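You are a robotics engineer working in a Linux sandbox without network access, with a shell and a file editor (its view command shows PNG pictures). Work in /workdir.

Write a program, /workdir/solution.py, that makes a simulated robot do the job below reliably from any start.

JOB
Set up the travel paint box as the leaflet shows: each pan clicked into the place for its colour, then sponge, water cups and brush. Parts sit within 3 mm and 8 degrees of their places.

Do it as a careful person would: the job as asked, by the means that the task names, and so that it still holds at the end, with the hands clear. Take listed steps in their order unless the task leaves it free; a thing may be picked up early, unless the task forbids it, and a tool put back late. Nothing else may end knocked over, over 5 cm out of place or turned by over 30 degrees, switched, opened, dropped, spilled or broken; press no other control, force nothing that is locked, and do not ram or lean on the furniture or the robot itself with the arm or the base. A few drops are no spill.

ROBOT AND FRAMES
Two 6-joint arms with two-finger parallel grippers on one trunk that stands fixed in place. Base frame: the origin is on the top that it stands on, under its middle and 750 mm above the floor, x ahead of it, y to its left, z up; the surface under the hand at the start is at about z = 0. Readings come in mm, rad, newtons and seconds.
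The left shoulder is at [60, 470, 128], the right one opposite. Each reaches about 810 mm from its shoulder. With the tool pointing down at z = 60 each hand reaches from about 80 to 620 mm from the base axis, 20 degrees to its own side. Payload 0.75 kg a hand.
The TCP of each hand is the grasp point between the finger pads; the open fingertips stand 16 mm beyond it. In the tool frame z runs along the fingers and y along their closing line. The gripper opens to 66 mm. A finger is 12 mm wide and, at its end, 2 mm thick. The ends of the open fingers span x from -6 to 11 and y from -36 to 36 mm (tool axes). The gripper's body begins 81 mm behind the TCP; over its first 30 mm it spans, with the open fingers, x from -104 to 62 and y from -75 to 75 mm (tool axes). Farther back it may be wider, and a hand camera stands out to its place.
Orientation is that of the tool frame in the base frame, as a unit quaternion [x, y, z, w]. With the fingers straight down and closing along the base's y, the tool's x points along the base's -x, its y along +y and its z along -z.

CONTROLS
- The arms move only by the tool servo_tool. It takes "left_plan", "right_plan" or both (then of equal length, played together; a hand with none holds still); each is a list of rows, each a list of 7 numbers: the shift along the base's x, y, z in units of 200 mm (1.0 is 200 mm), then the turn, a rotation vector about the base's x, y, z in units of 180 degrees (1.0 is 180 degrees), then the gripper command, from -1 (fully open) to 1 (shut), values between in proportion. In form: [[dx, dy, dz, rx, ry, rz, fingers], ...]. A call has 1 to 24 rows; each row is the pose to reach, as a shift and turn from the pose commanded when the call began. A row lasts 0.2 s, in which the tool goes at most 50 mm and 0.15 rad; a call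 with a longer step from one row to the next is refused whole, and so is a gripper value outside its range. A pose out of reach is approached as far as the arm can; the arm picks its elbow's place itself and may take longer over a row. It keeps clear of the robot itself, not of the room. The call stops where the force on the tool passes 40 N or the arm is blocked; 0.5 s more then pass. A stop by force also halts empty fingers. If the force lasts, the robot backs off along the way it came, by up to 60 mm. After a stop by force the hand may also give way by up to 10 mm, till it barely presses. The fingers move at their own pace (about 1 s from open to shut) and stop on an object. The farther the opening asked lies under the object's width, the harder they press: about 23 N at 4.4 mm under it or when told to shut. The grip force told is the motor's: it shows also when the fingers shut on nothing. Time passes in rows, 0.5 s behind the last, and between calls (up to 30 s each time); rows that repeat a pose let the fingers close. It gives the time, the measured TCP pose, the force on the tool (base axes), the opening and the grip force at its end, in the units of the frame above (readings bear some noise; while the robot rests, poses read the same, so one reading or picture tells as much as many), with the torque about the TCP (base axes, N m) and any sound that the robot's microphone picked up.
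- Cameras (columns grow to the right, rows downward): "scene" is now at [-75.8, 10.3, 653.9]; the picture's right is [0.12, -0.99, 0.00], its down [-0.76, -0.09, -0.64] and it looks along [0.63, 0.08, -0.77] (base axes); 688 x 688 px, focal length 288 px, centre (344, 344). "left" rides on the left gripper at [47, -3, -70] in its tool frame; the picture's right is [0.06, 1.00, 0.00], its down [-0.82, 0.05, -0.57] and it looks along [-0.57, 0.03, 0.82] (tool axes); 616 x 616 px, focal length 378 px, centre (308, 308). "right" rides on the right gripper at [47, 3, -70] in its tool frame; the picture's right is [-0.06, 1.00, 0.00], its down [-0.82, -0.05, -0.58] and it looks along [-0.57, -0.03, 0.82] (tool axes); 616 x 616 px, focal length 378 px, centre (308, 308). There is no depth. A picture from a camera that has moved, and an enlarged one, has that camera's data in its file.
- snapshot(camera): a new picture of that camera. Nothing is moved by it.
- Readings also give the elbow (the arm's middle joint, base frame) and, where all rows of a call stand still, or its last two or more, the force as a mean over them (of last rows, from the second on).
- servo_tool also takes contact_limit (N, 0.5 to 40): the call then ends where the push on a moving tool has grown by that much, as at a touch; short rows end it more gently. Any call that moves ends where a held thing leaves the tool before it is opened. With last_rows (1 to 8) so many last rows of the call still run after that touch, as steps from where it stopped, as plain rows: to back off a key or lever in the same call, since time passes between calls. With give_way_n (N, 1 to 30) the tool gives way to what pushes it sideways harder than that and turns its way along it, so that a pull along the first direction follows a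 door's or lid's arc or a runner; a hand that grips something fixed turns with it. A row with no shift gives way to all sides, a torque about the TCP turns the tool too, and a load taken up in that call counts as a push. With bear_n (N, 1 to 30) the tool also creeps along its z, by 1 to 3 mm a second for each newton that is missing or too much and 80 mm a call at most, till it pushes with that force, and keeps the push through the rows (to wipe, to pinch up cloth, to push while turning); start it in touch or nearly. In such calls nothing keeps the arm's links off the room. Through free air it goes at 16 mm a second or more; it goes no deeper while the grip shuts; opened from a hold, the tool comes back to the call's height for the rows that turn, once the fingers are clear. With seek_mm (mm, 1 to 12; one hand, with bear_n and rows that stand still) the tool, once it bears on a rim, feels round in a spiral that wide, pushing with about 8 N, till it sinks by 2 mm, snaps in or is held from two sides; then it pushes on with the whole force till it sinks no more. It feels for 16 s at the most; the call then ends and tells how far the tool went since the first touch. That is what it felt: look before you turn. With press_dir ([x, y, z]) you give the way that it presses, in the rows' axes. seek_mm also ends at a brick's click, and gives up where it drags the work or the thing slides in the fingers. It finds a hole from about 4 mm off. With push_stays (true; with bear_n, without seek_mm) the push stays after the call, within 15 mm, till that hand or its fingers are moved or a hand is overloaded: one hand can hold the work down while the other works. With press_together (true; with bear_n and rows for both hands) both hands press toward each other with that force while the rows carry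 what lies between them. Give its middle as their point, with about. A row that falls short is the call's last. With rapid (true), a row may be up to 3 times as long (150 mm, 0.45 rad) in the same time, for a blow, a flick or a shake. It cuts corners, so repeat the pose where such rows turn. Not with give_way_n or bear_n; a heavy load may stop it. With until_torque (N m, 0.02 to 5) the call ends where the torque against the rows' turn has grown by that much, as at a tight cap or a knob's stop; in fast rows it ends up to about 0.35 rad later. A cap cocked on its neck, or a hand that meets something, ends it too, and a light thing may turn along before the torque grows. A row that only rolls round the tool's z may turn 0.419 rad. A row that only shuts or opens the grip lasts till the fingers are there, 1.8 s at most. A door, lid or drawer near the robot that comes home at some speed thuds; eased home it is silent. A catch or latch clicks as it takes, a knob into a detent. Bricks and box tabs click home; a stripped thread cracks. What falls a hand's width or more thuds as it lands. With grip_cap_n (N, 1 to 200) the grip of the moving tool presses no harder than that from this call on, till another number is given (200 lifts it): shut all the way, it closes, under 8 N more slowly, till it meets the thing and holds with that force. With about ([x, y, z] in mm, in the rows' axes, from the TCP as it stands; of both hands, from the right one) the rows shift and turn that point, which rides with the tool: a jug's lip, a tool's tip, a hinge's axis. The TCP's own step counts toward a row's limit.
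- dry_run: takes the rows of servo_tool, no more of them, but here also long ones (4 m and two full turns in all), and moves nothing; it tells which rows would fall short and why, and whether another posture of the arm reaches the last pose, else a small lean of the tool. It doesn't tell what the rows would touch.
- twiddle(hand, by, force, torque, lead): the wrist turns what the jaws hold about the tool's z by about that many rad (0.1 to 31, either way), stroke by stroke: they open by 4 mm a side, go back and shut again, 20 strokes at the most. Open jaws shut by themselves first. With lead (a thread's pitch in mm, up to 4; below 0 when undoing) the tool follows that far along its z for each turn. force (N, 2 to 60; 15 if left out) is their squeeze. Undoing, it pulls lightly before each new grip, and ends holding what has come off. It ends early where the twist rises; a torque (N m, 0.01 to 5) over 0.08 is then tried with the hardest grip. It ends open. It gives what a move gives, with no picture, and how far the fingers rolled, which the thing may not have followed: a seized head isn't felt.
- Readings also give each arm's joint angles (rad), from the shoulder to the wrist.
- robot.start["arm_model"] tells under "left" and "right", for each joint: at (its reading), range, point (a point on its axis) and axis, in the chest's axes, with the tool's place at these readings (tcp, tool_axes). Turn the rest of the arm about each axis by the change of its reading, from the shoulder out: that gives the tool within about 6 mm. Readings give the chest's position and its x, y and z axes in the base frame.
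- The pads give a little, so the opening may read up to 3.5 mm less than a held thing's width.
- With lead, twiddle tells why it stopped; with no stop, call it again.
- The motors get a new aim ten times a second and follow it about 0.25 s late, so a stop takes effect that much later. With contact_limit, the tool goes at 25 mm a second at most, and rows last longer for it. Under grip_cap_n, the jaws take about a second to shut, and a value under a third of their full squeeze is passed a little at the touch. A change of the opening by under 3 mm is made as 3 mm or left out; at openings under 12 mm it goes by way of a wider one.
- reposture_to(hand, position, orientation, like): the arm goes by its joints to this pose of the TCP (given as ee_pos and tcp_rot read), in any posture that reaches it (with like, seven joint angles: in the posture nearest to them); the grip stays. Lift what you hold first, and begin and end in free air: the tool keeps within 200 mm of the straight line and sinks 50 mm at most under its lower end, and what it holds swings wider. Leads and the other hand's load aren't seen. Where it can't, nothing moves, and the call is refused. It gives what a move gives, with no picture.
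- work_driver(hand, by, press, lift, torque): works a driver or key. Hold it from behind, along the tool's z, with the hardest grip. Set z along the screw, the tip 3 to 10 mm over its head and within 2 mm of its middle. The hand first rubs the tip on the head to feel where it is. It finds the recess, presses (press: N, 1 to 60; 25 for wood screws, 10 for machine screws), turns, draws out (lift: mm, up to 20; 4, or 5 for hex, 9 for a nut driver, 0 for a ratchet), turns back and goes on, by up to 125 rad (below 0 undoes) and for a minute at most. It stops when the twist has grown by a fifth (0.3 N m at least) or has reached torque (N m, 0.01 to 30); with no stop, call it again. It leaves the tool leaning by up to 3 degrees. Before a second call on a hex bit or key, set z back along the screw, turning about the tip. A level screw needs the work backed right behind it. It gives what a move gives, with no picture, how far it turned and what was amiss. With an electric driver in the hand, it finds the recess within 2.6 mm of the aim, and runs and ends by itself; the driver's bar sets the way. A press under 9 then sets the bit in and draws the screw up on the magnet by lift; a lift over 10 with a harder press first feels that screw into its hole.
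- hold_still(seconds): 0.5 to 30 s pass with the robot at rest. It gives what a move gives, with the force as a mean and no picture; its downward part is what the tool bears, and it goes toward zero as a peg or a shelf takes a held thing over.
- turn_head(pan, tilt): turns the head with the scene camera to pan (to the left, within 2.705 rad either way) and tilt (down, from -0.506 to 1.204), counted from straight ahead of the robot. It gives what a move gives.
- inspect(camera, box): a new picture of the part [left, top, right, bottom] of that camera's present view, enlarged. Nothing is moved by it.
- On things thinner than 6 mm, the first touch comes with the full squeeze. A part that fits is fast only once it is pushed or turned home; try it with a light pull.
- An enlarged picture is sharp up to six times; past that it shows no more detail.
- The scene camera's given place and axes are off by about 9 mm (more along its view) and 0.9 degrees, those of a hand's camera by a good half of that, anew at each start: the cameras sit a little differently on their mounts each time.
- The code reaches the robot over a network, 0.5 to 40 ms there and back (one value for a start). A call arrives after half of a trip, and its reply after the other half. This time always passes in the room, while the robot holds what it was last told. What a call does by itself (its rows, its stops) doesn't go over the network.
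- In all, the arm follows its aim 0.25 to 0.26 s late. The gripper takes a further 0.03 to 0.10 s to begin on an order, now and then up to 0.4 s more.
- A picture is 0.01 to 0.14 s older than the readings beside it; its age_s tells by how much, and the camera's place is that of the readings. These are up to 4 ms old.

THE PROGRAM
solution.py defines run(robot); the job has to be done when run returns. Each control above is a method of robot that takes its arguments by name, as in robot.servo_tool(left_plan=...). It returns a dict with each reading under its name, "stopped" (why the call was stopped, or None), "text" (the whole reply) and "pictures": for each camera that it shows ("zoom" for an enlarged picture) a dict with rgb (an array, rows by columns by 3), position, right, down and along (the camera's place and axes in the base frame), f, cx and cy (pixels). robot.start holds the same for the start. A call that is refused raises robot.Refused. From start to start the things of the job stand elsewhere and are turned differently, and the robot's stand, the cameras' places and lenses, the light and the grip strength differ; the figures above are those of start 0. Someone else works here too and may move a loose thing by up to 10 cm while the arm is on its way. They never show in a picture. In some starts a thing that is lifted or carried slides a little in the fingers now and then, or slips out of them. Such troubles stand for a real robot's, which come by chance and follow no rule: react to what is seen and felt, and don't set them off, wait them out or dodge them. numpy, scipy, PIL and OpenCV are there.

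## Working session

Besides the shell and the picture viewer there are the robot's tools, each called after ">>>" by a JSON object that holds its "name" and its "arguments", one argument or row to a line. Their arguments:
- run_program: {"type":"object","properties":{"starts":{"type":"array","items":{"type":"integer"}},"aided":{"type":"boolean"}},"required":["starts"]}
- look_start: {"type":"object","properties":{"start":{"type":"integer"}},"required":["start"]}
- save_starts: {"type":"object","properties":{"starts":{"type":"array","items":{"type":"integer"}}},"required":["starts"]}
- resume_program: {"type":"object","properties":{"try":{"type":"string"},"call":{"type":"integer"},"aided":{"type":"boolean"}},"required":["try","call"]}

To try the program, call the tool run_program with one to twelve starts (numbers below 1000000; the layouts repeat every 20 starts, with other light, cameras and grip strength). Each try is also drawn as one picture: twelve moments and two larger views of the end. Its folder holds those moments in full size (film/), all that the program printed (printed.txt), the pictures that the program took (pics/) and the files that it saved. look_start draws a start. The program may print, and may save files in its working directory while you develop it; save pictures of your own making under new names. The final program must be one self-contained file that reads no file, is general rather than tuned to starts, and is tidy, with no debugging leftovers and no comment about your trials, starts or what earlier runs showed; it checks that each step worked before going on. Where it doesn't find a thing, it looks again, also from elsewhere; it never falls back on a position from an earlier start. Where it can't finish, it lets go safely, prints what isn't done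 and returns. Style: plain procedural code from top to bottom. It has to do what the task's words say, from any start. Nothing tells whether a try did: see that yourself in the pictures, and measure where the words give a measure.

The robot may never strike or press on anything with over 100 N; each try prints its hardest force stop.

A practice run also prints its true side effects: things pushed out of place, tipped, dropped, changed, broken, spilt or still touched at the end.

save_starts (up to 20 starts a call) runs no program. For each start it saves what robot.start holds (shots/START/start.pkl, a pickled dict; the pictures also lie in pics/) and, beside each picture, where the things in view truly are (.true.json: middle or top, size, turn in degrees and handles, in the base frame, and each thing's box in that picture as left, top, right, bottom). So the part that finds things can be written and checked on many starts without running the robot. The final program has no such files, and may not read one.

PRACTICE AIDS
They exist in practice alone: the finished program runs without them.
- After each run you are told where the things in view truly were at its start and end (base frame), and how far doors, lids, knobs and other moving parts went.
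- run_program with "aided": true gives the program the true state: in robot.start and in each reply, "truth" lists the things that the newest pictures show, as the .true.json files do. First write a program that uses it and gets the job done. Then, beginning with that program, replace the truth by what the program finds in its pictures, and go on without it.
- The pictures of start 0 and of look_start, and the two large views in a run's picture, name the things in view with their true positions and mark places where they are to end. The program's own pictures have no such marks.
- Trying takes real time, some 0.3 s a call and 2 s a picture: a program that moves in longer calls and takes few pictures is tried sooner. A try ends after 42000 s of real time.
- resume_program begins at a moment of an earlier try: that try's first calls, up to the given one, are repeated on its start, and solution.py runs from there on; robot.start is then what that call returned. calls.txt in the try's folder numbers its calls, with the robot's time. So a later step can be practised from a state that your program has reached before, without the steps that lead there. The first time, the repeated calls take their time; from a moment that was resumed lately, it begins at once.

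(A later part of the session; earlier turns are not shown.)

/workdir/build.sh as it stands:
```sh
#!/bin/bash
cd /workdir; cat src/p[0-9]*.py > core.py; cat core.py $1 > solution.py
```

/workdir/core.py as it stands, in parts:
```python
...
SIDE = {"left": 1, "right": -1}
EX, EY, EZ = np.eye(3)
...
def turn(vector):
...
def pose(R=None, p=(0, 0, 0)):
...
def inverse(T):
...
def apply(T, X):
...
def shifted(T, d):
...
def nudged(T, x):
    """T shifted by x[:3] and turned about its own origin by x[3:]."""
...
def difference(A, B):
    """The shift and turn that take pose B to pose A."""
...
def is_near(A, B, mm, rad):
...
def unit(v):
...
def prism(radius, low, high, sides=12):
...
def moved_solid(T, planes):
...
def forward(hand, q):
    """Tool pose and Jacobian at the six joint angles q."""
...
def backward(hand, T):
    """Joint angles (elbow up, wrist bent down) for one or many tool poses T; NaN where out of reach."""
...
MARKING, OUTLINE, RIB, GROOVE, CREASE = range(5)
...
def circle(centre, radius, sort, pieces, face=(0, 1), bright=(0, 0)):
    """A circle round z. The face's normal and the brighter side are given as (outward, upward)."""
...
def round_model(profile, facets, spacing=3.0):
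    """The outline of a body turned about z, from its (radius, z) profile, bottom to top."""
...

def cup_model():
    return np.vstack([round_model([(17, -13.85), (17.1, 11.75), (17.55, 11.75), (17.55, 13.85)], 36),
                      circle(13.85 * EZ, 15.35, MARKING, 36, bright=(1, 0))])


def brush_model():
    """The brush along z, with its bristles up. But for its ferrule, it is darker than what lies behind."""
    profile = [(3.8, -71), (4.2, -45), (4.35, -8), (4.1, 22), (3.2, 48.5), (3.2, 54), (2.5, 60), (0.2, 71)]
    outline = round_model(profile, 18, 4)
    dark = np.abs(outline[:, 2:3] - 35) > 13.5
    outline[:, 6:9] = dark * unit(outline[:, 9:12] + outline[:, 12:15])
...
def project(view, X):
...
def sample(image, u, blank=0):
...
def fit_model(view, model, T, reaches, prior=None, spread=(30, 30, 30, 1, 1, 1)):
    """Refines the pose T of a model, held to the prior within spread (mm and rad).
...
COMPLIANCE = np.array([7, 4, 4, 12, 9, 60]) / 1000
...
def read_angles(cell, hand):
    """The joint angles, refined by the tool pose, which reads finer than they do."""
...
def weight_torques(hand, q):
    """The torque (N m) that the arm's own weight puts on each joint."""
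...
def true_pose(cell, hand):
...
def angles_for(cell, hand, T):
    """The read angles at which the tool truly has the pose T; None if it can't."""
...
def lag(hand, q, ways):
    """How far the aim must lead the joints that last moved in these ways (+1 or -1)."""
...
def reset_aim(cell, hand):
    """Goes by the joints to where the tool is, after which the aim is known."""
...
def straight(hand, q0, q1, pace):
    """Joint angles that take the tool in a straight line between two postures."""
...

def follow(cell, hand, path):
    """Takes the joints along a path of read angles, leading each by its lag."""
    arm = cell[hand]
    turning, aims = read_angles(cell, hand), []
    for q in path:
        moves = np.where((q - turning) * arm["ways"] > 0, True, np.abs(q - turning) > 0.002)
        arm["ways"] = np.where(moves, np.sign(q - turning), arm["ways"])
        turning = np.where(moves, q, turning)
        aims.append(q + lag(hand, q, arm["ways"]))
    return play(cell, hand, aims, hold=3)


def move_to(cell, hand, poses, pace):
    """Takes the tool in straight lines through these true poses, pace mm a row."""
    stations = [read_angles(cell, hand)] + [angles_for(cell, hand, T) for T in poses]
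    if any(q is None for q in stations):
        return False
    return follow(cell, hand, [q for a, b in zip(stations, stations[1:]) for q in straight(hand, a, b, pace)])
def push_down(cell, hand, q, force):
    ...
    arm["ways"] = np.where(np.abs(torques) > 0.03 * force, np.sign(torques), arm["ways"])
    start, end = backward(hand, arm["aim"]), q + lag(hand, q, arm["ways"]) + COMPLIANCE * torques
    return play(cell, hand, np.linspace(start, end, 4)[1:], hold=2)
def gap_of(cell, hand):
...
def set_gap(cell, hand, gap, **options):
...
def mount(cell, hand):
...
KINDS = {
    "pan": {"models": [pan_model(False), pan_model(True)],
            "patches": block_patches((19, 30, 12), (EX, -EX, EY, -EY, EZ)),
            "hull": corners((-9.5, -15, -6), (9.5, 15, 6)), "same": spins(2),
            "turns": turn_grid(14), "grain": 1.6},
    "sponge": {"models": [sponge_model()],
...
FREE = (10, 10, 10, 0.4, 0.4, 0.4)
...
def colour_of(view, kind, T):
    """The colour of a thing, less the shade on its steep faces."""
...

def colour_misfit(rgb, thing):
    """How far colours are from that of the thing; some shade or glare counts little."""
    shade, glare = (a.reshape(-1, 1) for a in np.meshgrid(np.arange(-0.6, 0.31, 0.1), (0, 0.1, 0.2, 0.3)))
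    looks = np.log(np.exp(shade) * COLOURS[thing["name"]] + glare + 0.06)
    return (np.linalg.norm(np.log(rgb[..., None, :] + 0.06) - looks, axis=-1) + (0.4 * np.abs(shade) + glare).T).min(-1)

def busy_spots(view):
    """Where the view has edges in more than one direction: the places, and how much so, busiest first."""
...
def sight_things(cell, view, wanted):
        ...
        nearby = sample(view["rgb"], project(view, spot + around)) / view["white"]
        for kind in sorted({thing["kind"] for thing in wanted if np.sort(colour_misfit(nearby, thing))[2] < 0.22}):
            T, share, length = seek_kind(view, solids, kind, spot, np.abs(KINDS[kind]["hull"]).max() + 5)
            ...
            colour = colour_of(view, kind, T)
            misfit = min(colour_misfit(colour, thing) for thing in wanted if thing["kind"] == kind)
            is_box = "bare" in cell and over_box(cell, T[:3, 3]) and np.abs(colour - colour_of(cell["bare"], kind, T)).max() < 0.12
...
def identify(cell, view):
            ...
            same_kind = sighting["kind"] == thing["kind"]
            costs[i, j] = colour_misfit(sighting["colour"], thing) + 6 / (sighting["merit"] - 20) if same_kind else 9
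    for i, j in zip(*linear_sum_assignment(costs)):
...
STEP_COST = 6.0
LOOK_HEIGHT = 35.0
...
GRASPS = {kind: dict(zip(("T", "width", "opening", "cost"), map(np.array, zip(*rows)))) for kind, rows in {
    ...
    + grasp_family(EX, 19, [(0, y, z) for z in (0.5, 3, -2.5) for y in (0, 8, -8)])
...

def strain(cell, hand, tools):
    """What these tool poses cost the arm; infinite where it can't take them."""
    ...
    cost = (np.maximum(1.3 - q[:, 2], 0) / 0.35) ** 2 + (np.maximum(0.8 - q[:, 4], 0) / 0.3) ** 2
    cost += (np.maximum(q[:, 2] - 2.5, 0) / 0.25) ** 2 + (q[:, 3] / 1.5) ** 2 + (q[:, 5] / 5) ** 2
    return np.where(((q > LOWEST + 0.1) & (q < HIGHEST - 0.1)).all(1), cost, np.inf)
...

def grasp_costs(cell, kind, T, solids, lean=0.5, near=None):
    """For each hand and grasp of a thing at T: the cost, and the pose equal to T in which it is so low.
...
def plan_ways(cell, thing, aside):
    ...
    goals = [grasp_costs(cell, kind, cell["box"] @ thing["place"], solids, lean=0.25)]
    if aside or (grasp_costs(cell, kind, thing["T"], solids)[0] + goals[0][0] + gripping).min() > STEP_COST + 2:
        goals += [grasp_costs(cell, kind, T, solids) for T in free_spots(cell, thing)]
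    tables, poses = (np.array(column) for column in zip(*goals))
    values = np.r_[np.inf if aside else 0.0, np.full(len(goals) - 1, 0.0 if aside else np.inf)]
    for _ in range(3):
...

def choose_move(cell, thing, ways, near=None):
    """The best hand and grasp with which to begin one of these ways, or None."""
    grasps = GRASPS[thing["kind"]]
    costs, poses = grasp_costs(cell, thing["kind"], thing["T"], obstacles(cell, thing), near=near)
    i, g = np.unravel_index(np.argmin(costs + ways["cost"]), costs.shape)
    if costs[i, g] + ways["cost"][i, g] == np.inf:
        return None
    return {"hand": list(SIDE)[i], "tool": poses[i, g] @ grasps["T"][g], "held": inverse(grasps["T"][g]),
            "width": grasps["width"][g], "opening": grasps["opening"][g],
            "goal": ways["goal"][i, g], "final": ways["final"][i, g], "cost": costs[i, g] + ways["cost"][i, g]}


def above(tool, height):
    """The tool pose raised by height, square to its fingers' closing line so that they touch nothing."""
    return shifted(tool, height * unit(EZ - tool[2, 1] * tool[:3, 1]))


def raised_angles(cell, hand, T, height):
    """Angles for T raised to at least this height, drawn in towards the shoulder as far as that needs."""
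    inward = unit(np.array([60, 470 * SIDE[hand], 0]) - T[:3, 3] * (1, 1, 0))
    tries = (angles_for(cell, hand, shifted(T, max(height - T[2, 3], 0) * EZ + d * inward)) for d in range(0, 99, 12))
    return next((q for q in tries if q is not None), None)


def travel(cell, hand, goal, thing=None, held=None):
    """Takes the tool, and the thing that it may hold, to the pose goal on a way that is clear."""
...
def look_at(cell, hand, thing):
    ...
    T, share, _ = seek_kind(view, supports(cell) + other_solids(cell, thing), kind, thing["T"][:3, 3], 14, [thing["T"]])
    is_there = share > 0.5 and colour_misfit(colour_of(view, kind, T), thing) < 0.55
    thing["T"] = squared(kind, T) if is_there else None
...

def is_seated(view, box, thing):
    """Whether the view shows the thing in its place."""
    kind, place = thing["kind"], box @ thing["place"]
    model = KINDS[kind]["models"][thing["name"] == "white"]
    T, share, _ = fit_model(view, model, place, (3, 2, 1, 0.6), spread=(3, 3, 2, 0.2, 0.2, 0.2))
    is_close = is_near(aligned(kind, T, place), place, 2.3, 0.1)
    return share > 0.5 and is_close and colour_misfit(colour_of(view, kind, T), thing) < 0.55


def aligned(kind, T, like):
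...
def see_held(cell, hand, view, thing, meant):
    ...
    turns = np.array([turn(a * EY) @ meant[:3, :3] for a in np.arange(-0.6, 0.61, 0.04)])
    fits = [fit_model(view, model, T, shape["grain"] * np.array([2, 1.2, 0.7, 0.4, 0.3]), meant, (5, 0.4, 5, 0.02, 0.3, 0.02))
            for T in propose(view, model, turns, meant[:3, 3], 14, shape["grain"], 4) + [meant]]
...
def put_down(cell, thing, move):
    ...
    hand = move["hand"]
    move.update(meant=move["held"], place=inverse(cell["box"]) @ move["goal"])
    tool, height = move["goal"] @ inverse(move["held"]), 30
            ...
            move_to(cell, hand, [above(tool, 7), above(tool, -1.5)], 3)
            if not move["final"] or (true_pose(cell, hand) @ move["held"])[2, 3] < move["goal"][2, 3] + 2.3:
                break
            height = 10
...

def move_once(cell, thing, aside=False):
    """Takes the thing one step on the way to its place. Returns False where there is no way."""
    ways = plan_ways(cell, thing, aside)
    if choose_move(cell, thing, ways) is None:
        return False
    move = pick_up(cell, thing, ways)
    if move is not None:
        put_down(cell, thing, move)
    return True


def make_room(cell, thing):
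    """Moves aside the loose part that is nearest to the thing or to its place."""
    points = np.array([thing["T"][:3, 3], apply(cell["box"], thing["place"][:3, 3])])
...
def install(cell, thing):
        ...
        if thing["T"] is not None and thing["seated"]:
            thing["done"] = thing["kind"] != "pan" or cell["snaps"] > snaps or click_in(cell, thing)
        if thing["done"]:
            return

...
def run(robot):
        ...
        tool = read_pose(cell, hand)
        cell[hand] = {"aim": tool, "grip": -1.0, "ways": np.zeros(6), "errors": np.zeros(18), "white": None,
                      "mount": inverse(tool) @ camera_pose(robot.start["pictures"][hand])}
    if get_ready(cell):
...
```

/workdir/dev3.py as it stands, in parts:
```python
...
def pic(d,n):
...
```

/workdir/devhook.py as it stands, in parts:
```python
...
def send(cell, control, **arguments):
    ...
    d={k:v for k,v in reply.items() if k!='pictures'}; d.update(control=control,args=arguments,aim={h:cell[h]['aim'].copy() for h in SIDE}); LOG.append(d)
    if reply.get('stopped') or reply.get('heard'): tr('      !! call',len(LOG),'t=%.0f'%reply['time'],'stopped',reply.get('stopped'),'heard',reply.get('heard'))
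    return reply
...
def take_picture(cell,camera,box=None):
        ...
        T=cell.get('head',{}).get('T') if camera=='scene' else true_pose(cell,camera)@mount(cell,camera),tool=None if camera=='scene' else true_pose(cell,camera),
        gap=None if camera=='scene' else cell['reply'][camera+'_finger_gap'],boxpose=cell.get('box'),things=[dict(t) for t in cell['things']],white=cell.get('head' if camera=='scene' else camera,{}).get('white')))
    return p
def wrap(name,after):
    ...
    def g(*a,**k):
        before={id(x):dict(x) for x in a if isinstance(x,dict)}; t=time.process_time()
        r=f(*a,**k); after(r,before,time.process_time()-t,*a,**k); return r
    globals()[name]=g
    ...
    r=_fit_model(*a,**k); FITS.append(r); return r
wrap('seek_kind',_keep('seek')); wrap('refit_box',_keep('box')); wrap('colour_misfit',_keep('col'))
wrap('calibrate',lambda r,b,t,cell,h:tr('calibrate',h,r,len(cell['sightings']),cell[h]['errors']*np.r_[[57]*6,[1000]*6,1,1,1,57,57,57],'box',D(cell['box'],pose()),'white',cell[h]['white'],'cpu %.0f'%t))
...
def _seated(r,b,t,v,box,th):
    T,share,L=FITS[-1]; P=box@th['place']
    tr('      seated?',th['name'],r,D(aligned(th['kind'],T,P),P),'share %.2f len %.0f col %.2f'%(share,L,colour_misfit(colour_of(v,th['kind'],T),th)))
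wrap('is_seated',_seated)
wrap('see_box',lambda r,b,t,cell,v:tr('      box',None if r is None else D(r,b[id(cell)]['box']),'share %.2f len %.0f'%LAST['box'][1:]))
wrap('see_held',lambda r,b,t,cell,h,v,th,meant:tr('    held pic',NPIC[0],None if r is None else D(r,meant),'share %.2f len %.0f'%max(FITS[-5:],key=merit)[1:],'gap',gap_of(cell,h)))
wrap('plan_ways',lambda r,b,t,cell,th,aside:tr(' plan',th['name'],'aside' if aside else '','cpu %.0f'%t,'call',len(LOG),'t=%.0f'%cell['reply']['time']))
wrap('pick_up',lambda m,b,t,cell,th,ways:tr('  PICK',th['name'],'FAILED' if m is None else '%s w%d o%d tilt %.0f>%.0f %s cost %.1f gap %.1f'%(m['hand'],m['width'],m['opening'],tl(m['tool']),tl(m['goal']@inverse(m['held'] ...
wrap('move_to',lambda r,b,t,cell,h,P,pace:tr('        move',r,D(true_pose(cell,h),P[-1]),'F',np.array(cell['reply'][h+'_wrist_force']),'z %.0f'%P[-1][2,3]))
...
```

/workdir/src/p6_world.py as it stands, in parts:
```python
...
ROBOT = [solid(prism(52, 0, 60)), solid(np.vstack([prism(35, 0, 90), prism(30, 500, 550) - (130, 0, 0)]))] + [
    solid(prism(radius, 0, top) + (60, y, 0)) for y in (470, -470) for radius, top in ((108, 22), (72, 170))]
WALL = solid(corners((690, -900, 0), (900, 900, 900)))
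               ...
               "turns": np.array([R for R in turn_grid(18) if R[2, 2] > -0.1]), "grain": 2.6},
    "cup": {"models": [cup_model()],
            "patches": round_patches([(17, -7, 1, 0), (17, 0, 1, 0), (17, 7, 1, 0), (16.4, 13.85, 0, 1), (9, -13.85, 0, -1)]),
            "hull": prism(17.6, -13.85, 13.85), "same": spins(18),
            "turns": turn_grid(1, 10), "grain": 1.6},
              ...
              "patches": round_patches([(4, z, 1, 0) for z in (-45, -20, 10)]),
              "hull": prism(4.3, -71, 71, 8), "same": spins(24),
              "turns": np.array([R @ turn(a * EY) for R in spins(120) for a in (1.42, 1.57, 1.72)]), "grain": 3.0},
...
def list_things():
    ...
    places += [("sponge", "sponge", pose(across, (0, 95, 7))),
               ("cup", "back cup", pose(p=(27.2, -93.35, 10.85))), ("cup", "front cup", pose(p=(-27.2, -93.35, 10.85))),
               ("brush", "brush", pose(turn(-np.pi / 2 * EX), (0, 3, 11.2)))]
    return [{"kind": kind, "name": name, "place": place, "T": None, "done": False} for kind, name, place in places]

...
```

View /tmp/v.png

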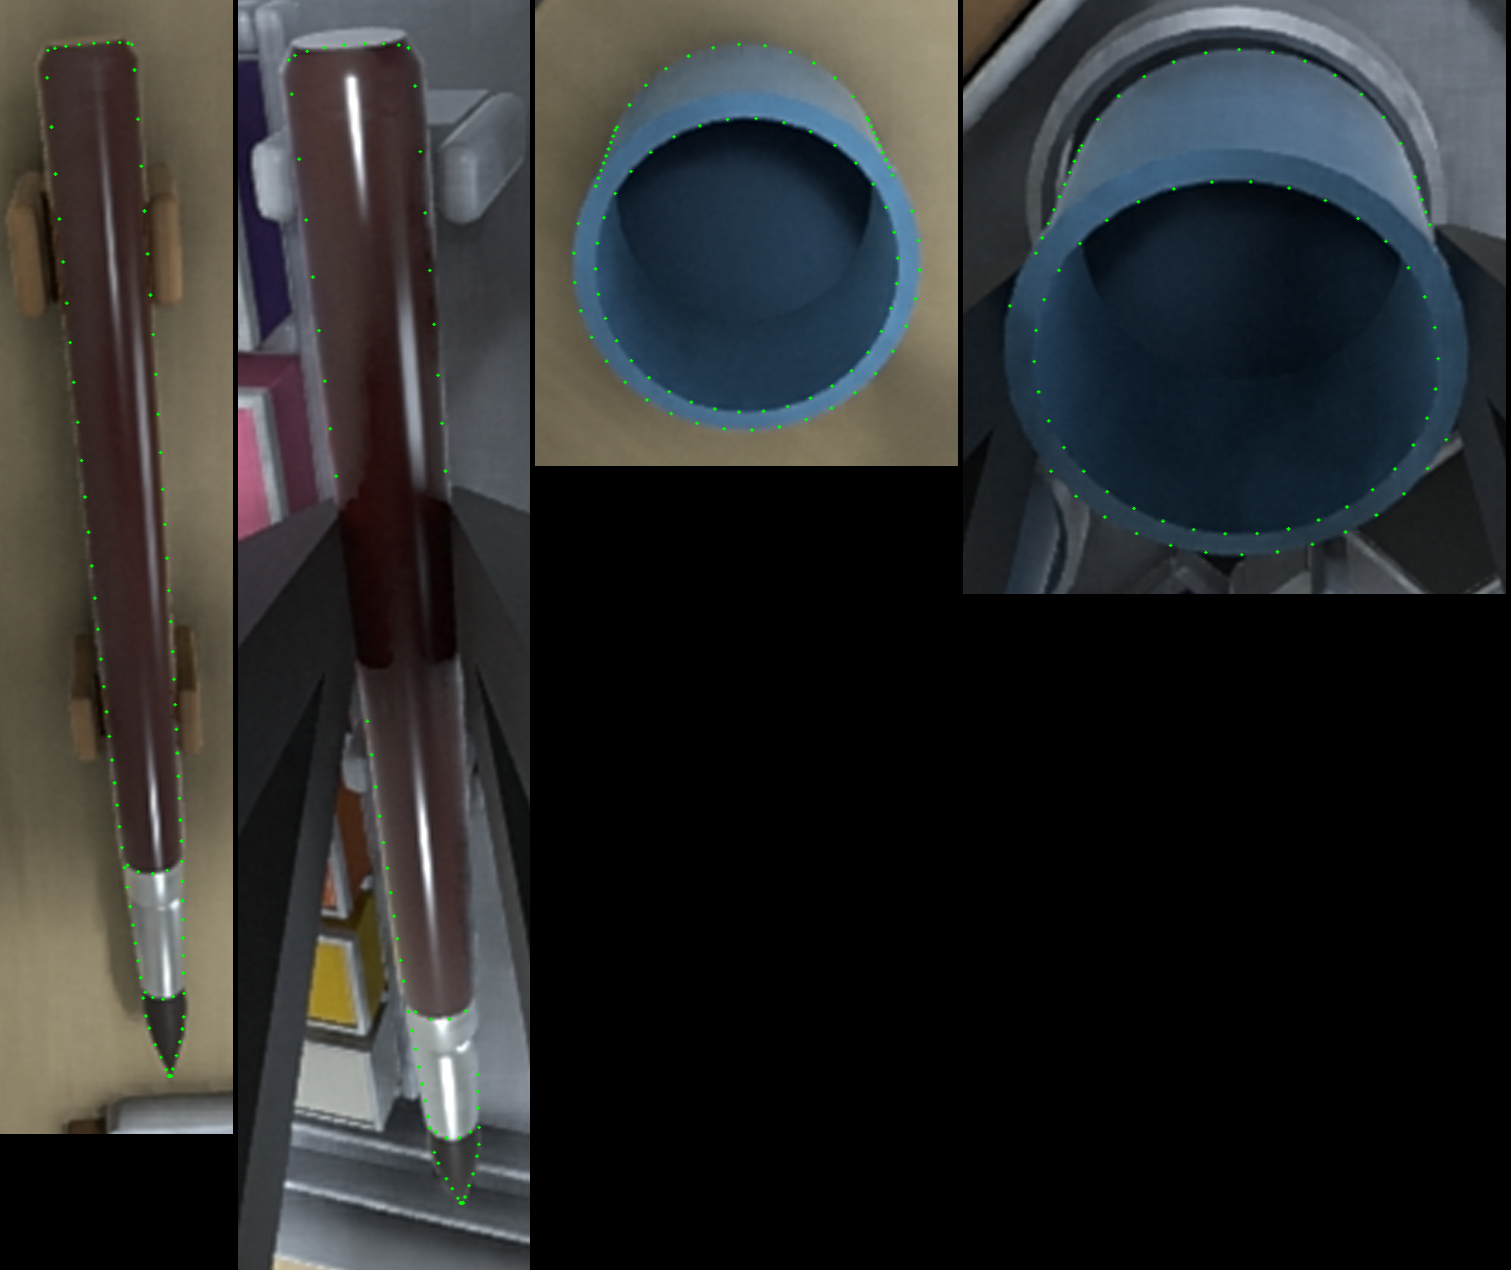

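```bash
cd /workdir && export OMP_NUM_THREADS=1 && cat > t_br.py <<'E'
from dev3 import *
d='runs/015_start25'
v,cell,l=pic(d,155); th=thing(cell,'brush'); M=KINDS['brush']['models'][0]
T,q,L=fit_model(v,M,th['T'],(4,3,2,1,.6,.5),spread=FREE)
eye=v['T'][:3,3]
for z in list(range(-71,-60,1))+list(range(-60,71,6)):
    c=apply(T,(0,0,z)); a=unit(np.cross(T[:3,2],c-eye)); s=np.arange(-7,7.01,.05)
    p=sample(v['rgb'],project(v,c+s[:,None]*a)).mean(1); g=np.abs(np.gradient(gaussian_filter1d(p,3)))
    e=[s[m][np.argmax(g[m])] for m in ((s<-2.2+2*(z>52)),(s>2.2-2*(z>52)))]
    print(z,'%.2f/%.2f'%((e[1]-e[0])/2,(e[1]+e[0])/2),end='  ')
print()
L,P,fs=runlog(d)
R={h:[] for h in SIDE}
prev={h:None for h in SIDE}
for i,l in enumerate(L):
    if l['control']!='servo_tool': continue
    a=l['args']; h='left' if 'left_plan' in a else 'right'; rows=np.array(a[h+'_plan'])
    if (h=='left' and i>254) or len(rows)<5 or np.abs(rows[-1]-rows[-3]).max()>0 or abs(l[h+'_wrist_force'][2])>4: continue
    A=l['aim'][h]; k=np.array((200,200,200,np.pi,np.pi,np.pi)); A0=pose(turn(-rows[-1][3:6]*np.pi)@A[:3,:3],A[:3,3]-rows[-1][:3]*200)
    Q=np.array([backward(h,nudged(A0,r[:6]*k)) for r in np.vstack([np.zeros(7),rows])])
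    q=read_angles({'reply':l},h); dq=Q[-1]-Q[max(len(Q)-7,0)]
    R[h].append((Q[-1]-q,np.sign(dq),np.abs(dq),weight_torques(h,q)[1],lag(h,q,np.sign(dq)),forward(h,q)[1]))
for h in SIDE:
    e,w,m,ld,lg,J=map(np.array,zip(*R[h])); print(h,len(e))
    for j in range(6):
        for s in (1,-1):
            k=(w[:,j]==s)&(m[:,j]>.006); r=(e-lg)[k,j]*1000
            if k.sum()>2: print('  j',j,s,'n',k.sum(),'resid mean %.1f sd %.1f'%(r.mean(),r.std()),'vs load',np.polyfit(ld[k],r,1) if j in(1,2) else '')
E
python t_br.py
```

```text
-71 3.57/-0.23  -70 4.27/-0.18  -69 4.22/-0.23  -68 4.17/-0.23  -67 4.22/-0.23  -66 4.17/-0.18  -65 4.17/-0.23  -64 4.35/-0.45  -63 4.45/-0.45  -62 4.47/-0.48  -61 4.15/-0.25  -60 4.40/-0.50  -54 5.50/-0.75  -48 4.17/-0.13  -42 3.30/-1.05  -36 3.70/-0.60  -30 3.72/-0.68  -24 3.70/-0.65  -18 3.50/-1.25  -12 4.67/-0.13  -6 4.65/-0.05  0 4.92/0.12  6 4.00/-0.10  12 4.05/-0.05  18 4.00/0.10  24 3.25/-0.00  30 3.90/-0.10  36 2.95/-0.70  42 2.92/-0.63  48 2.85/-0.60  54 3.45/0.15  60 2.80/0.10  66 1.47/0.22  
left 62
  j 0 1 n 15 resid mean -1.7 sd 2.4 vs load 
  j 0 -1 n 19 resid mean 1.2 sd 4.9 vs load 
  j 1 1 n 36 resid mean -2.0 sd 3.0 vs load [-0.3  -0.07]
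  j 1 -1 n 26 resid mean -0.2 sd 7.3 vs load [-2.63 16.67]
  j 2 1 n 28 resid mean 0.3 sd 3.5 vs load [-0.09  0.82]
  j 2 -1 n 34 resid mean 4.7 sd 8.2 vs load [-1.36 13.81]
  j 3 1 n 23 resid mean -0.3 sd 5.6 vs load 
  j 3 -1 n 15 resid mean 0.8 sd 3.5 vs load 
  j 4 1 n 30 resid mean -1.3 sd 5.7 vs load 
  j 4 -1 n 32 resid mean 2.4 sd 4.4 vs load 
  j 5 1 n 26 resid mean -3.1 sd 5.2 vs load 
  j 5 -1 n 25 resid mean 2.7 sd 4.4 vs load 
right 80
  j 0 1 n 23 resid mean -0.5 sd 2.4 vs load 
  j 0 -1 n 24 resid mean 2.0 sd 3.8 vs load 
  j 1 1 n 45 resid mean -2.7 sd 3.7 vs load [ 0.15 -3.89]
  j 1 -1 n 29 resid mean -1.0 sd 7.2 vs load [-1.72 10.2 ]
  j 2 1 n 35 resid mean 0.5 sd 5.6 vs load [ 0.08 -0.12]
  j 2 -1 n 41 resid mean 5.6 sd 8.7 vs load [0.35 3.06]
  j 3 1 n 19 resid mean -0.6 sd 3.0 vs load 
  j 3 -1 n 19 resid mean 1.7 sd 2.8 vs load 
  j 4 1 n 43 resid mean -2.5 sd 6.3 vs load 
  j 4 -1 n 30 resid mean 0.4 sd 4.6 vs load 
  j 5 1 n 32 resid mean -1.8 sd 2.4 vs load 
  j 5 -1 n 27 resid mean 2.9 sd 4.4 vs load 
```

```bash
cd /workdir && export OMP_NUM_THREADS=1 && python - <<'E'
exec(open('t_dry2.py').read().split('def dist')[0])
q=backward('left',B)
for k in (.3,.4,.5,.6,.7,.8):
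    s=q[:,2]+k*q[:,4]; print(k,np.percentile(s,[0,5,25,50,75,95,100]).round(2).tolist())
X=B[:,:3,3]-90*B[:,:3,2]
for z in (60,90,120,200):
  for h in (0,60,128):
    s=np.linalg.norm(B[:,:3,3]-z*B[:,:3,2]-(60,470,h),axis=1); print(z,h,np.percentile(s,[0,5,25,50,75,95,100]).round().tolist())
E
```

```text
223
0.3 [2.8, 2.85, 2.91, 2.94, 2.98, 3.07, 3.15]
0.4 [2.84, 2.98, 3.0, 3.03, 3.07, 3.16, 3.25]
0.5 [2.88, 3.07, 3.11, 3.13, 3.17, 3.26, 3.34]
0.6 [2.92, 3.15, 3.2, 3.24, 3.29, 3.36, 3.43]
0.7 [2.96, 3.22, 3.29, 3.35, 3.4, 3.47, 3.52]
0.8 [3.0, 3.3, 3.38, 3.45, 3.5, 3.59, 3.62]
60 0 [155.0, 166.0, 184.0, 194.0, 200.0, 207.0, 252.0]
60 60 [128.0, 139.0, 166.0, 173.0, 178.0, 190.0, 233.0]
60 128 [116.0, 139.0, 162.0, 169.0, 181.0, 196.0, 231.0]
90 0 [174.0, 185.0, 202.0, 209.0, 216.0, 224.0, 247.0]
90 60 [135.0, 153.0, 173.0, 182.0, 188.0, 197.0, 222.0]
90 128 [107.0, 136.0, 158.0, 166.0, 177.0, 194.0, 217.0]
120 0 [179.0, 202.0, 219.0, 228.0, 238.0, 246.0, 264.0]
120 60 [148.0, 164.0, 183.0, 196.0, 204.0, 217.0, 235.0]
120 128 [105.0, 136.0, 163.0, 173.0, 182.0, 204.0, 217.0]
200 0 [202.0, 253.0, 275.0, 288.0, 303.0, 315.0, 340.0]
200 60 [154.0, 201.0, 230.0, 243.0, 259.0, 282.0, 306.0]
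200 128 [114.0, 151.0, 189.0, 204.0, 216.0, 257.0, 279.0]
```

```bash
cd /workdir && cat > sub.py <<'E'
def sub(fn,a,b):
    fn=[f for f in __import__('glob').glob('/workdir/src/'+fn+'*')][0] if len(fn)==2 else fn
    s=open(fn).read(); assert s.count(a)==1,(fn,a,s.count(a)); open(fn,'w').write(s.replace(a,b))
def subdef(fn,name,new):
    import re
    fn=[f for f in __import__('glob').glob('/workdir/src/'+fn+'*')][0] if len(fn)==2 else fn
    s=open(fn).read(); m=re.search(r'^def '+name+r'\(.*?(?=^\S|\Z)',s,re.S|re.M); assert m,(fn,name)
    old=m.group(0); tail=old[len(old.rstrip('\n')):]
    open(fn,'w').write(s.replace(old,new.strip('\n')+tail if new.strip() else ''))
E
python - <<'E'
from sub import *
subdef('p2','cup_model','''
def cup_model():
    return np.vstack([round_model([(17.2, -14.05), (17.3, 11.9), (17.75, 11.9), (17.75, 14.05)], 36),
                      circle(14.05 * EZ, 15.55, MARKING, 36, bright=(1, 0))])
''')
sub('p2','profile = [(3.8, -71), (4.2, -45), (4.35, -8), (4.1, 22),','profile = [(3.5, -71), (4.2, -68.5), (4.35, -45), (4.45, -8), (4.1, 22),')
sub('p2','dark = np.abs(outline[:, 2:3] - 35) > 13.5','dark = (np.abs(outline[:, 2:3] - 35) > 13.5) & (outline[:, 2:3] > -70)')
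sub('p6','prism(17.6, -13.85, 13.85)','prism(17.7, -14.3, 14.3)')
sub('p6','prism(4.3, -71, 71, 8)','prism(4.4, -71, 71, 8)')
sub('p6','(16.4, 13.85, 0, 1), (9, -13.85, 0, -1)','(16.6, 14, 0, 1), (9, -14, 0, -1)')
s=open('src/p6_world.py').read().replace('-93.35, 10.85','-93.35, 11.5').replace('(0, 3, 11.2)','(0, 3, 11.4)').replace('((108, 22), (72, 170))','((108, 22), (72, 78), (55, 170))').replace('"T": None, "done": False}','"T": None, "done": False, "failed": []}\n           ')
open('src/p6_world.py','w').write(s)

subdef('p4','lag','''
def lag(arm, hand, q):
    """How far the aim must lead the joints, given the ways (+1 or -1) in which they last moved."""
    load = weight_torques(hand, q)[1]
    usual = np.array([0, -3.5 - 2.45 * load, -8, 0, 0, 0]) + arm["ways"] * (4, 12 + 1.1 * abs(load), 9.5, 4, 5, 5)
    return usual / 1000 + np.where(arm["ways"] > 0, *arm["trim"])
''')
subdef('p4','play','''
def rows_for(arm, poses):
    return [(difference(T, arm["aim"]) / (200, 200, 200, np.pi, np.pi, np.pi)).tolist() + [arm["grip"]] for T in poses]


def play(cell, hand, aims, hold=0, **options):
    """Runs the aim through these joint angles. Where that is cut short, the hand rises and False is returned."""
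    arm = cell[hand]
    poses = []
    for a, b in zip([backward(hand, arm["aim"])] + list(aims), aims):
        step = difference(forward(hand, b)[0], forward(hand, a)[0])
        n = int(max(np.linalg.norm(step[:3]) / 46, np.linalg.norm(step[3:]) / 0.135)) + 1
        poses += [forward(hand, a + (b - a) * (i + 1) / n)[0] for i in range(n)]
    poses += poses[-1:] * hold
    for first in range(0, len(poses), 24):
        part = poses[first:first + 24]
        reply = send(cell, "servo_tool", **{hand + "_plan": rows_for(arm, part)}, **options)
        arm["aim"] = part[-1]
        if reply["stopped"] or "out of reach" in reply["text"]:
            send(cell, "servo_tool", **{hand + "_plan": rows_for(arm, [shifted(part[-1], z * EZ) for z in (15, 35, 55)])})
            reset_aim(cell, hand)
            return False
    return True
''')
subdef('p4','follow','''
def follow(cell, hand, path):
    """Takes the joints along a path of read angles, leading each by its lag, which it learns as it goes."""
    arm = cell[hand]
    turning, aims = read_angles(cell, hand), []
    for q in path:
        moves = np.where((q - turning) * arm["ways"] > 0, True, np.abs(q - turning) > 0.002)
        arm["ways"] = np.where(moves, np.sign(q - turning), arm["ways"])
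        turning = np.where(moves, q, turning)
        aims.append(q + lag(arm, hand, q))
    if not play(cell, hand, aims, hold=3):
        return False
    if np.linalg.norm(cell["reply"][hand + "_wrist_force"]) < 4.5:
        miss = np.clip(path[-1] - read_angles(cell, hand), -0.008, 0.008)
        arm["trim"] += 0.15 * miss * [arm["ways"] > 0, arm["ways"] < 0]
    return True
''')
sub('p4','q + lag(hand, q, arm["ways"]) + COMPLIANCE','q + lag(arm, hand, q) + COMPLIANCE')
sub('p9','''"ways": np.zeros(6), "errors": np.zeros(18), "white": None,
''','''"ways": np.zeros(6), "trim": np.zeros((2, 6)), "errors": np.zeros(18), "white": None,
''')
sub('p8','(np.maximum(q[:, 2] - 2.5, 0) / 0.25) ** 2','(np.maximum(fold(q) - 2.95, 0) / 0.08) ** 2')
sub('p8','def strain(','''def fold(q):
    """How far the arm is folded up; from about 3.1 on, the hand comes too near to the arm's own base."""
    return q[..., 2] + 0.5 * q[..., 4]


def is_allowed(cell, hand, tool):
    """Whether the robot lets the tool go to this pose; a dry run tells where the arm is tightly folded."""
    goal = angles_for(cell, hand, shifted(tool, -2 * EZ))
    if goal is None or fold(goal) < 2.8:
        return goal is not None
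    rows = rows_for(cell[hand], [forward(hand, q)[0] for q in straight(hand, read_angles(cell, hand), goal, 150)])
    return f" {len(rows)} (" not in cell["robot"].dry_run(**{hand + "_plan": rows})["text"]


def strain(''')
subdef('p8','grasp_costs','''
def grasp_costs(cell, kind, T, solids, lean=0.5):
    """The cost for each hand, each pose that looks the same as T, and each grasp; and those poses."""
    grasps = GRASPS[kind]
    equals = T @ np.array([pose(R) for R in KINDS[kind]["same"]])
    tools = equals[:, None] @ grasps["T"]
    e, g = np.nonzero((tools[..., 2, 2] < -0.3) & (np.abs(tools[..., 2, 1]) < 0.6))
    costs = np.full((2,) + tools.shape[:2], np.inf)
    costs[:, e, g] = tool_costs(cell, tools[e, g], grasps["opening"][g], solids, lean)
    return costs, equals
''')
sub('p8','''(grasp_costs(cell, kind, thing["T"], solids)[0] + goals[0][0] + gripping).min() > STEP_COST + 2:''','''(grasp_costs(cell, kind, thing["T"], solids)[0].min(1) + goals[0][0].min(1) + gripping).min() > STEP_COST + 2:''')
sub('p8','''    tables, poses = (np.array(column) for column in zip(*goals))
''','''    tables = np.array([costs.min(1) for costs, _ in goals])
    poses = np.array([equals[costs.argmin(1)] for costs, equals in goals])
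''')
subdef('p8','choose_move','''
def choose_move(cell, thing, ways, near=None):
    """The best hand and grasp with which to begin one of these ways, or None.

    Grasps like those that have failed cost more, and so do those that are turned far from the pose near."""
    grasps = GRASPS[thing["kind"]]
    costs, equals = grasp_costs(cell, thing["kind"], thing["T"], obstacles(cell, thing))
    tools = equals[:, None] @ grasps["T"]

    def turned_from(T):
        return np.linalg.norm((tools - T)[..., :3, :3], axis=(2, 3))

    costs += ways["cost"][:, None] + sum(2.5 * (turned_from(T) < 0.3) for T in thing["failed"])
    if near is not None:
        costs += np.minimum(turned_from(near), 1.5)
    for _ in range(40):
        i, e, g = np.unravel_index(np.argmin(costs), costs.shape)
        if costs[i, e, g] == np.inf:
            break
        if is_allowed(cell, list(SIDE)[i], tools[e, g]):
            return {"hand": list(SIDE)[i], "tool": tools[e, g], "held": inverse(grasps["T"][g]), "width": grasps["width"][g],
                    "opening": grasps["opening"][g], "goal": ways["goal"][i, g], "final": ways["final"][i, g], "cost": costs[i, e, g]}
        costs[i][turned_from(tools[e, g]) < 0.05] = np.inf
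    return None
''')

sub('p7','def busy_spots(','''def has_colour(view, thing, T):
    """Whether what lies at T has about the thing's colour, and not rather that of another pan."""
    rgb = colour_of(view, thing["kind"], T)
    rivals = [name for row in ROWS for name in row] if thing["kind"] == "pan" else [thing["name"]]
    return colour_misfit(rgb, thing["name"]) < min(0.8, 0.2 + min(colour_misfit(rgb, name) for name in rivals))


def busy_spots(''')
sub('p7','def colour_misfit(rgb, thing):','def colour_misfit(rgb, name):')
sub('p7','"""How far colours are from that of the thing;','"""How far colours are from that of the named part;')
sub('p7','COLOURS[thing["name"]] + glare','COLOURS[name] + glare')
sub('p7','colour_misfit(nearby, thing)','colour_misfit(nearby, thing["name"])')
sub('p7','colour_misfit(colour, thing)','colour_misfit(colour, thing["name"])')
sub('p7','colour_misfit(sighting["colour"], thing)','colour_misfit(sighting["colour"], thing["name"])')
sub('p9','share > 0.5 and colour_misfit(colour_of(view, kind, T), thing) < 0.55','share > 0.5 and has_colour(view, thing, T)')
subdef('p9','is_seated','''
def is_seated(view, box, thing):
    """Whether the view shows the thing in its place."""
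    kind, place = thing["kind"], box @ thing["place"]
    view = dict(view, solids=view["solids"] + [moved_solid(box, KIT[2])])
    model = KINDS[kind]["models"][thing["name"] == "white"]
    T, share, _ = fit_model(view, model, place, (3, 2, 1, 0.6), spread=(3, 3, 1.5, 0.1, 0.1, 0.1))
    return share > 0.5 and is_near(aligned(kind, T, place), place, 2.3, 0.1) and has_colour(view, thing, T)
''')
sub('p9','(5, 0.4, 5, 0.02, 0.3, 0.02)','(3, 0.4, 3, 0.02, 0.3, 0.02)')
subdef('p9','pick_up','''
def grip(cell, thing, move):
    """Shuts the fingers on the thing. Where that sits fast, the hand gives way until both touch it."""
    hand, before = move["hand"], true_pose(cell, move["hand"])
    set_gap(cell, hand, 0, grip_cap_n=SQUEEZE[thing["kind"]])
    excess = gap_of(cell, hand) - move["width"]
    if 1 < excess < 8:
        now = true_pose(cell, hand)
        move_to(cell, hand, [shifted(now, np.sign((now - before)[:3, 3] @ now[:3, 1]) * excess / 2 * now[:3, 1])], 2)
    return holds(cell, move)


def pick_up(cell, thing, ways, move):
    """Goes to the thing, looks at it and lifts it. Gives the move so begun, or None."""
    for _ in range(3):
        hand, aimed_at = move["hand"], move["tool"]
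        take_turn(cell, hand, move["opening"])
        if not travel(cell, hand, above(aimed_at, LOOK_HEIGHT)):
            break
        move = choose_move(cell, thing, ways, near=aimed_at) if look_at(cell, hand, thing) else None
        if move is None or thing["seated"] and not thing["failed"]:
            return None
        if move["hand"] == hand and is_near(move["tool"], aimed_at, 15, 0.4):
            tool = move["tool"]
            set_gap(cell, hand, move["opening"])
            if (move_to(cell, hand, [above(tool, 20), tool], 7) and is_near(true_pose(cell, hand), tool, 4, 0.1)
                    and grip(cell, thing, move) and move_to(cell, hand, [above(tool, 25)], 8) and holds(cell, move)):
                return move
            let_go(cell, hand, move["opening"])
            break
    thing["failed"].append(move["tool"])
    return None
''')
subdef('p9','move_once','''
def move_once(cell, thing, aside=False):
    """Takes the thing one step on the way to its place. Returns False where there is no way."""
    ways = plan_ways(cell, thing, aside)
    move = choose_move(cell, thing, ways)
    if move is None:
        return False
    move = pick_up(cell, thing, ways, move)
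    if move is not None:
        thing["failed"] = []
        put_down(cell, thing, move)
    return True
''')
sub('p9','''    move.update(meant=move["held"], place=inverse(cell["box"]) @ move["goal"])''','''    move.update(meant=move["held"], place=inverse(cell["box"]) @ move["goal"], opening=move["width"] + 6)''')
sub('p9','''            if not move["final"] or (true_pose(cell, hand) @ move["held"])[2, 3] < move["goal"][2, 3] + 2.3:
''','''            miss = difference(true_pose(cell, hand) @ move["held"], move["goal"])[:3]
            is_level = thing["kind"] != "brush" or abs(miss @ move["goal"][:3, 2]) < 1.1
            if not move["final"] or miss[2] < 2.1 and is_level:
''')
sub('p9','''            thing["done"] = thing["kind"] != "pan" or cell["snaps"] > snaps or click_in(cell, thing)
''','''            thing["done"] = thing["kind"] != "pan" or cell["snaps"] > snaps or click_in(cell, thing)
            thing["failed"].append(pose())
''')
sub('devhook.py','colour_misfit(colour_of(v,th[\'kind\'],T),th)','colour_misfit(colour_of(v,th[\'kind\'],T),th[\'name\'])')
sub('devhook.py',"wrap('colour_misfit',_keep('col'))","wrap('has_colour',lambda r,b,t,v,th,T:LAST.update(col=colour_misfit(colour_of(v,th['kind'],T),th['name']))); LAST['col']=-1; wrap('is_allowed',lambda r,b,t,cell,h,T:r or tr('        not allowed',T[:3,3],T[:3,0]*10))")
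sub('devhook.py',"cell,th,ways:tr('  PICK'","cell,th,ways,mv:tr('  PICK'")
sub('devhook.py',"if reply.get('stopped') or reply.get('heard'):","if 'out of reach' in reply['text']: tr('      !! call',len(LOG),[x for x in reply['text'].split('\\n') if 'out of reach' in x])\n    if reply.get('stopped') or reply.get('heard'):")
sub('devhook.py',"'share %.2f len %.0f'%max(FITS[-5:],key=merit)[1:]","'share %.2f len %.0f'%max(FITS[b['n']:],key=merit)[1:]")
sub('devhook.py',"t=time.process_time()\n","t=time.process_time(); before['n']=len(FITS)\n")
sub('devhook.py',"things=[dict(t) for t in cell['things']]","things=[dict(t) for t in cell['things']],mount=None if camera=='scene' else mount(cell,camera)")
E
grep -n "def list_things" -A14 src/p6_world.py; ./build.sh devhook.py; python -c "import solution"; rm -f trace.txt
cat > tr.sh <<'E'
#!/bin/bash
# condensed trace of a run
grep -v "^        \(move\|travel\|gap\|push\)\|      box \[\|clutter" runs/$1*/trace.txt -h | cut -c1-${2:-150}
E
chmod +x tr.sh
cat > summ.py <<'E'
import sys,glob,re
for pat in sys.argv[1:]:
  for d in sorted(glob.glob('runs/'+pat+'*')):
    try: t=open(d+'/trace.txt').read()
    except: continue
    print('=====',d,open(d+'/printed.txt').read().strip()[-300:].replace('\n',' | '))
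    for blk in re.split(r'(?<=\n)(?<=\d\n)(?= plan)',t)[:0]: pass
    cur=[]
    for l in t.split('\n'):
        cur.append(l)
        if l.startswith('== INSTALL') or l.startswith('ready') :
            s='\n'.join(cur); n=lambda k:s.count(k)
            ev={k:v for k,v in dict(picks=n('  PICK')-n(' FAILED'),pickfail=n(' FAILED'),lowers=len(re.findall('held pic',s)),notthere=n('NOT THERE'),search=n('identify'),stop=len(re.findall(r'stopped (?!None)',s)),reach=n('out of reach'),clickfail=len(re.findall('CLICK \\w+ False',s)),spot=n('SPOT_FOR'),pop=n('pop'),thud=n('thud'),heldnone=len(re.findall(r'held pic \d+ None',s)),boxnone=n('box None'),unseated=len(re.findall(r'seated\? [a-z ]+ \[?False',s)),denied=n('not allowed')).items() if v}
            usual=ev.get('picks',0)<=1 and ev.get('lowers',0)<=3 and set(ev)<={'picks','lowers'} and 'True' in l
            if l.startswith('ready'): usual=ev=={'search':1}
            if not usual: print('  ',l.replace('== INSTALL ','').split(' cpu')[0],' '.join('%s=%d'%kv for kv in ev.items()),'pics',re.findall(r'pic (\d+)',s)[:1])
            cur=[]
    for l in cur:
        if 'False' in l or 'Error' in l: print('   END',l[:140])
E
```

```text
61:def list_things():
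62-    """The parts in the order of the leaflet, each with its place in the box's frame.
63-
64-    Within a row, the pans beside the brush rests come first, while there is room to hold them by their sides."""
65-    across = turn(np.pi / 2 * EZ)
66-    places = [("pan", row[i], pose(across, (x, -53.2 + 23 * i, 3.0)))
67-              for row, x in zip(ROWS, (27.2, -27.2)) for i in (0, 2, 4, 1, 3, 5)]
68-    places += [("sponge", "sponge", pose(across, (0, 95, 7))),
69-               ("cup", "back cup", pose(p=(27.2, -93.35, 11.5))), ("cup", "front cup", pose(p=(-27.2, -93.35, 11.5))),
70-               ("brush", "brush", pose(turn(-np.pi / 2 * EX), (0, 3, 11.4)))]
71-    return [{"kind": kind, "name": name, "place": place, "T": None, "done": False, "failed": []}
72-            for kind, name, place in places]
73-
74-
75-def hull_of(thing, grow=0.0):
```

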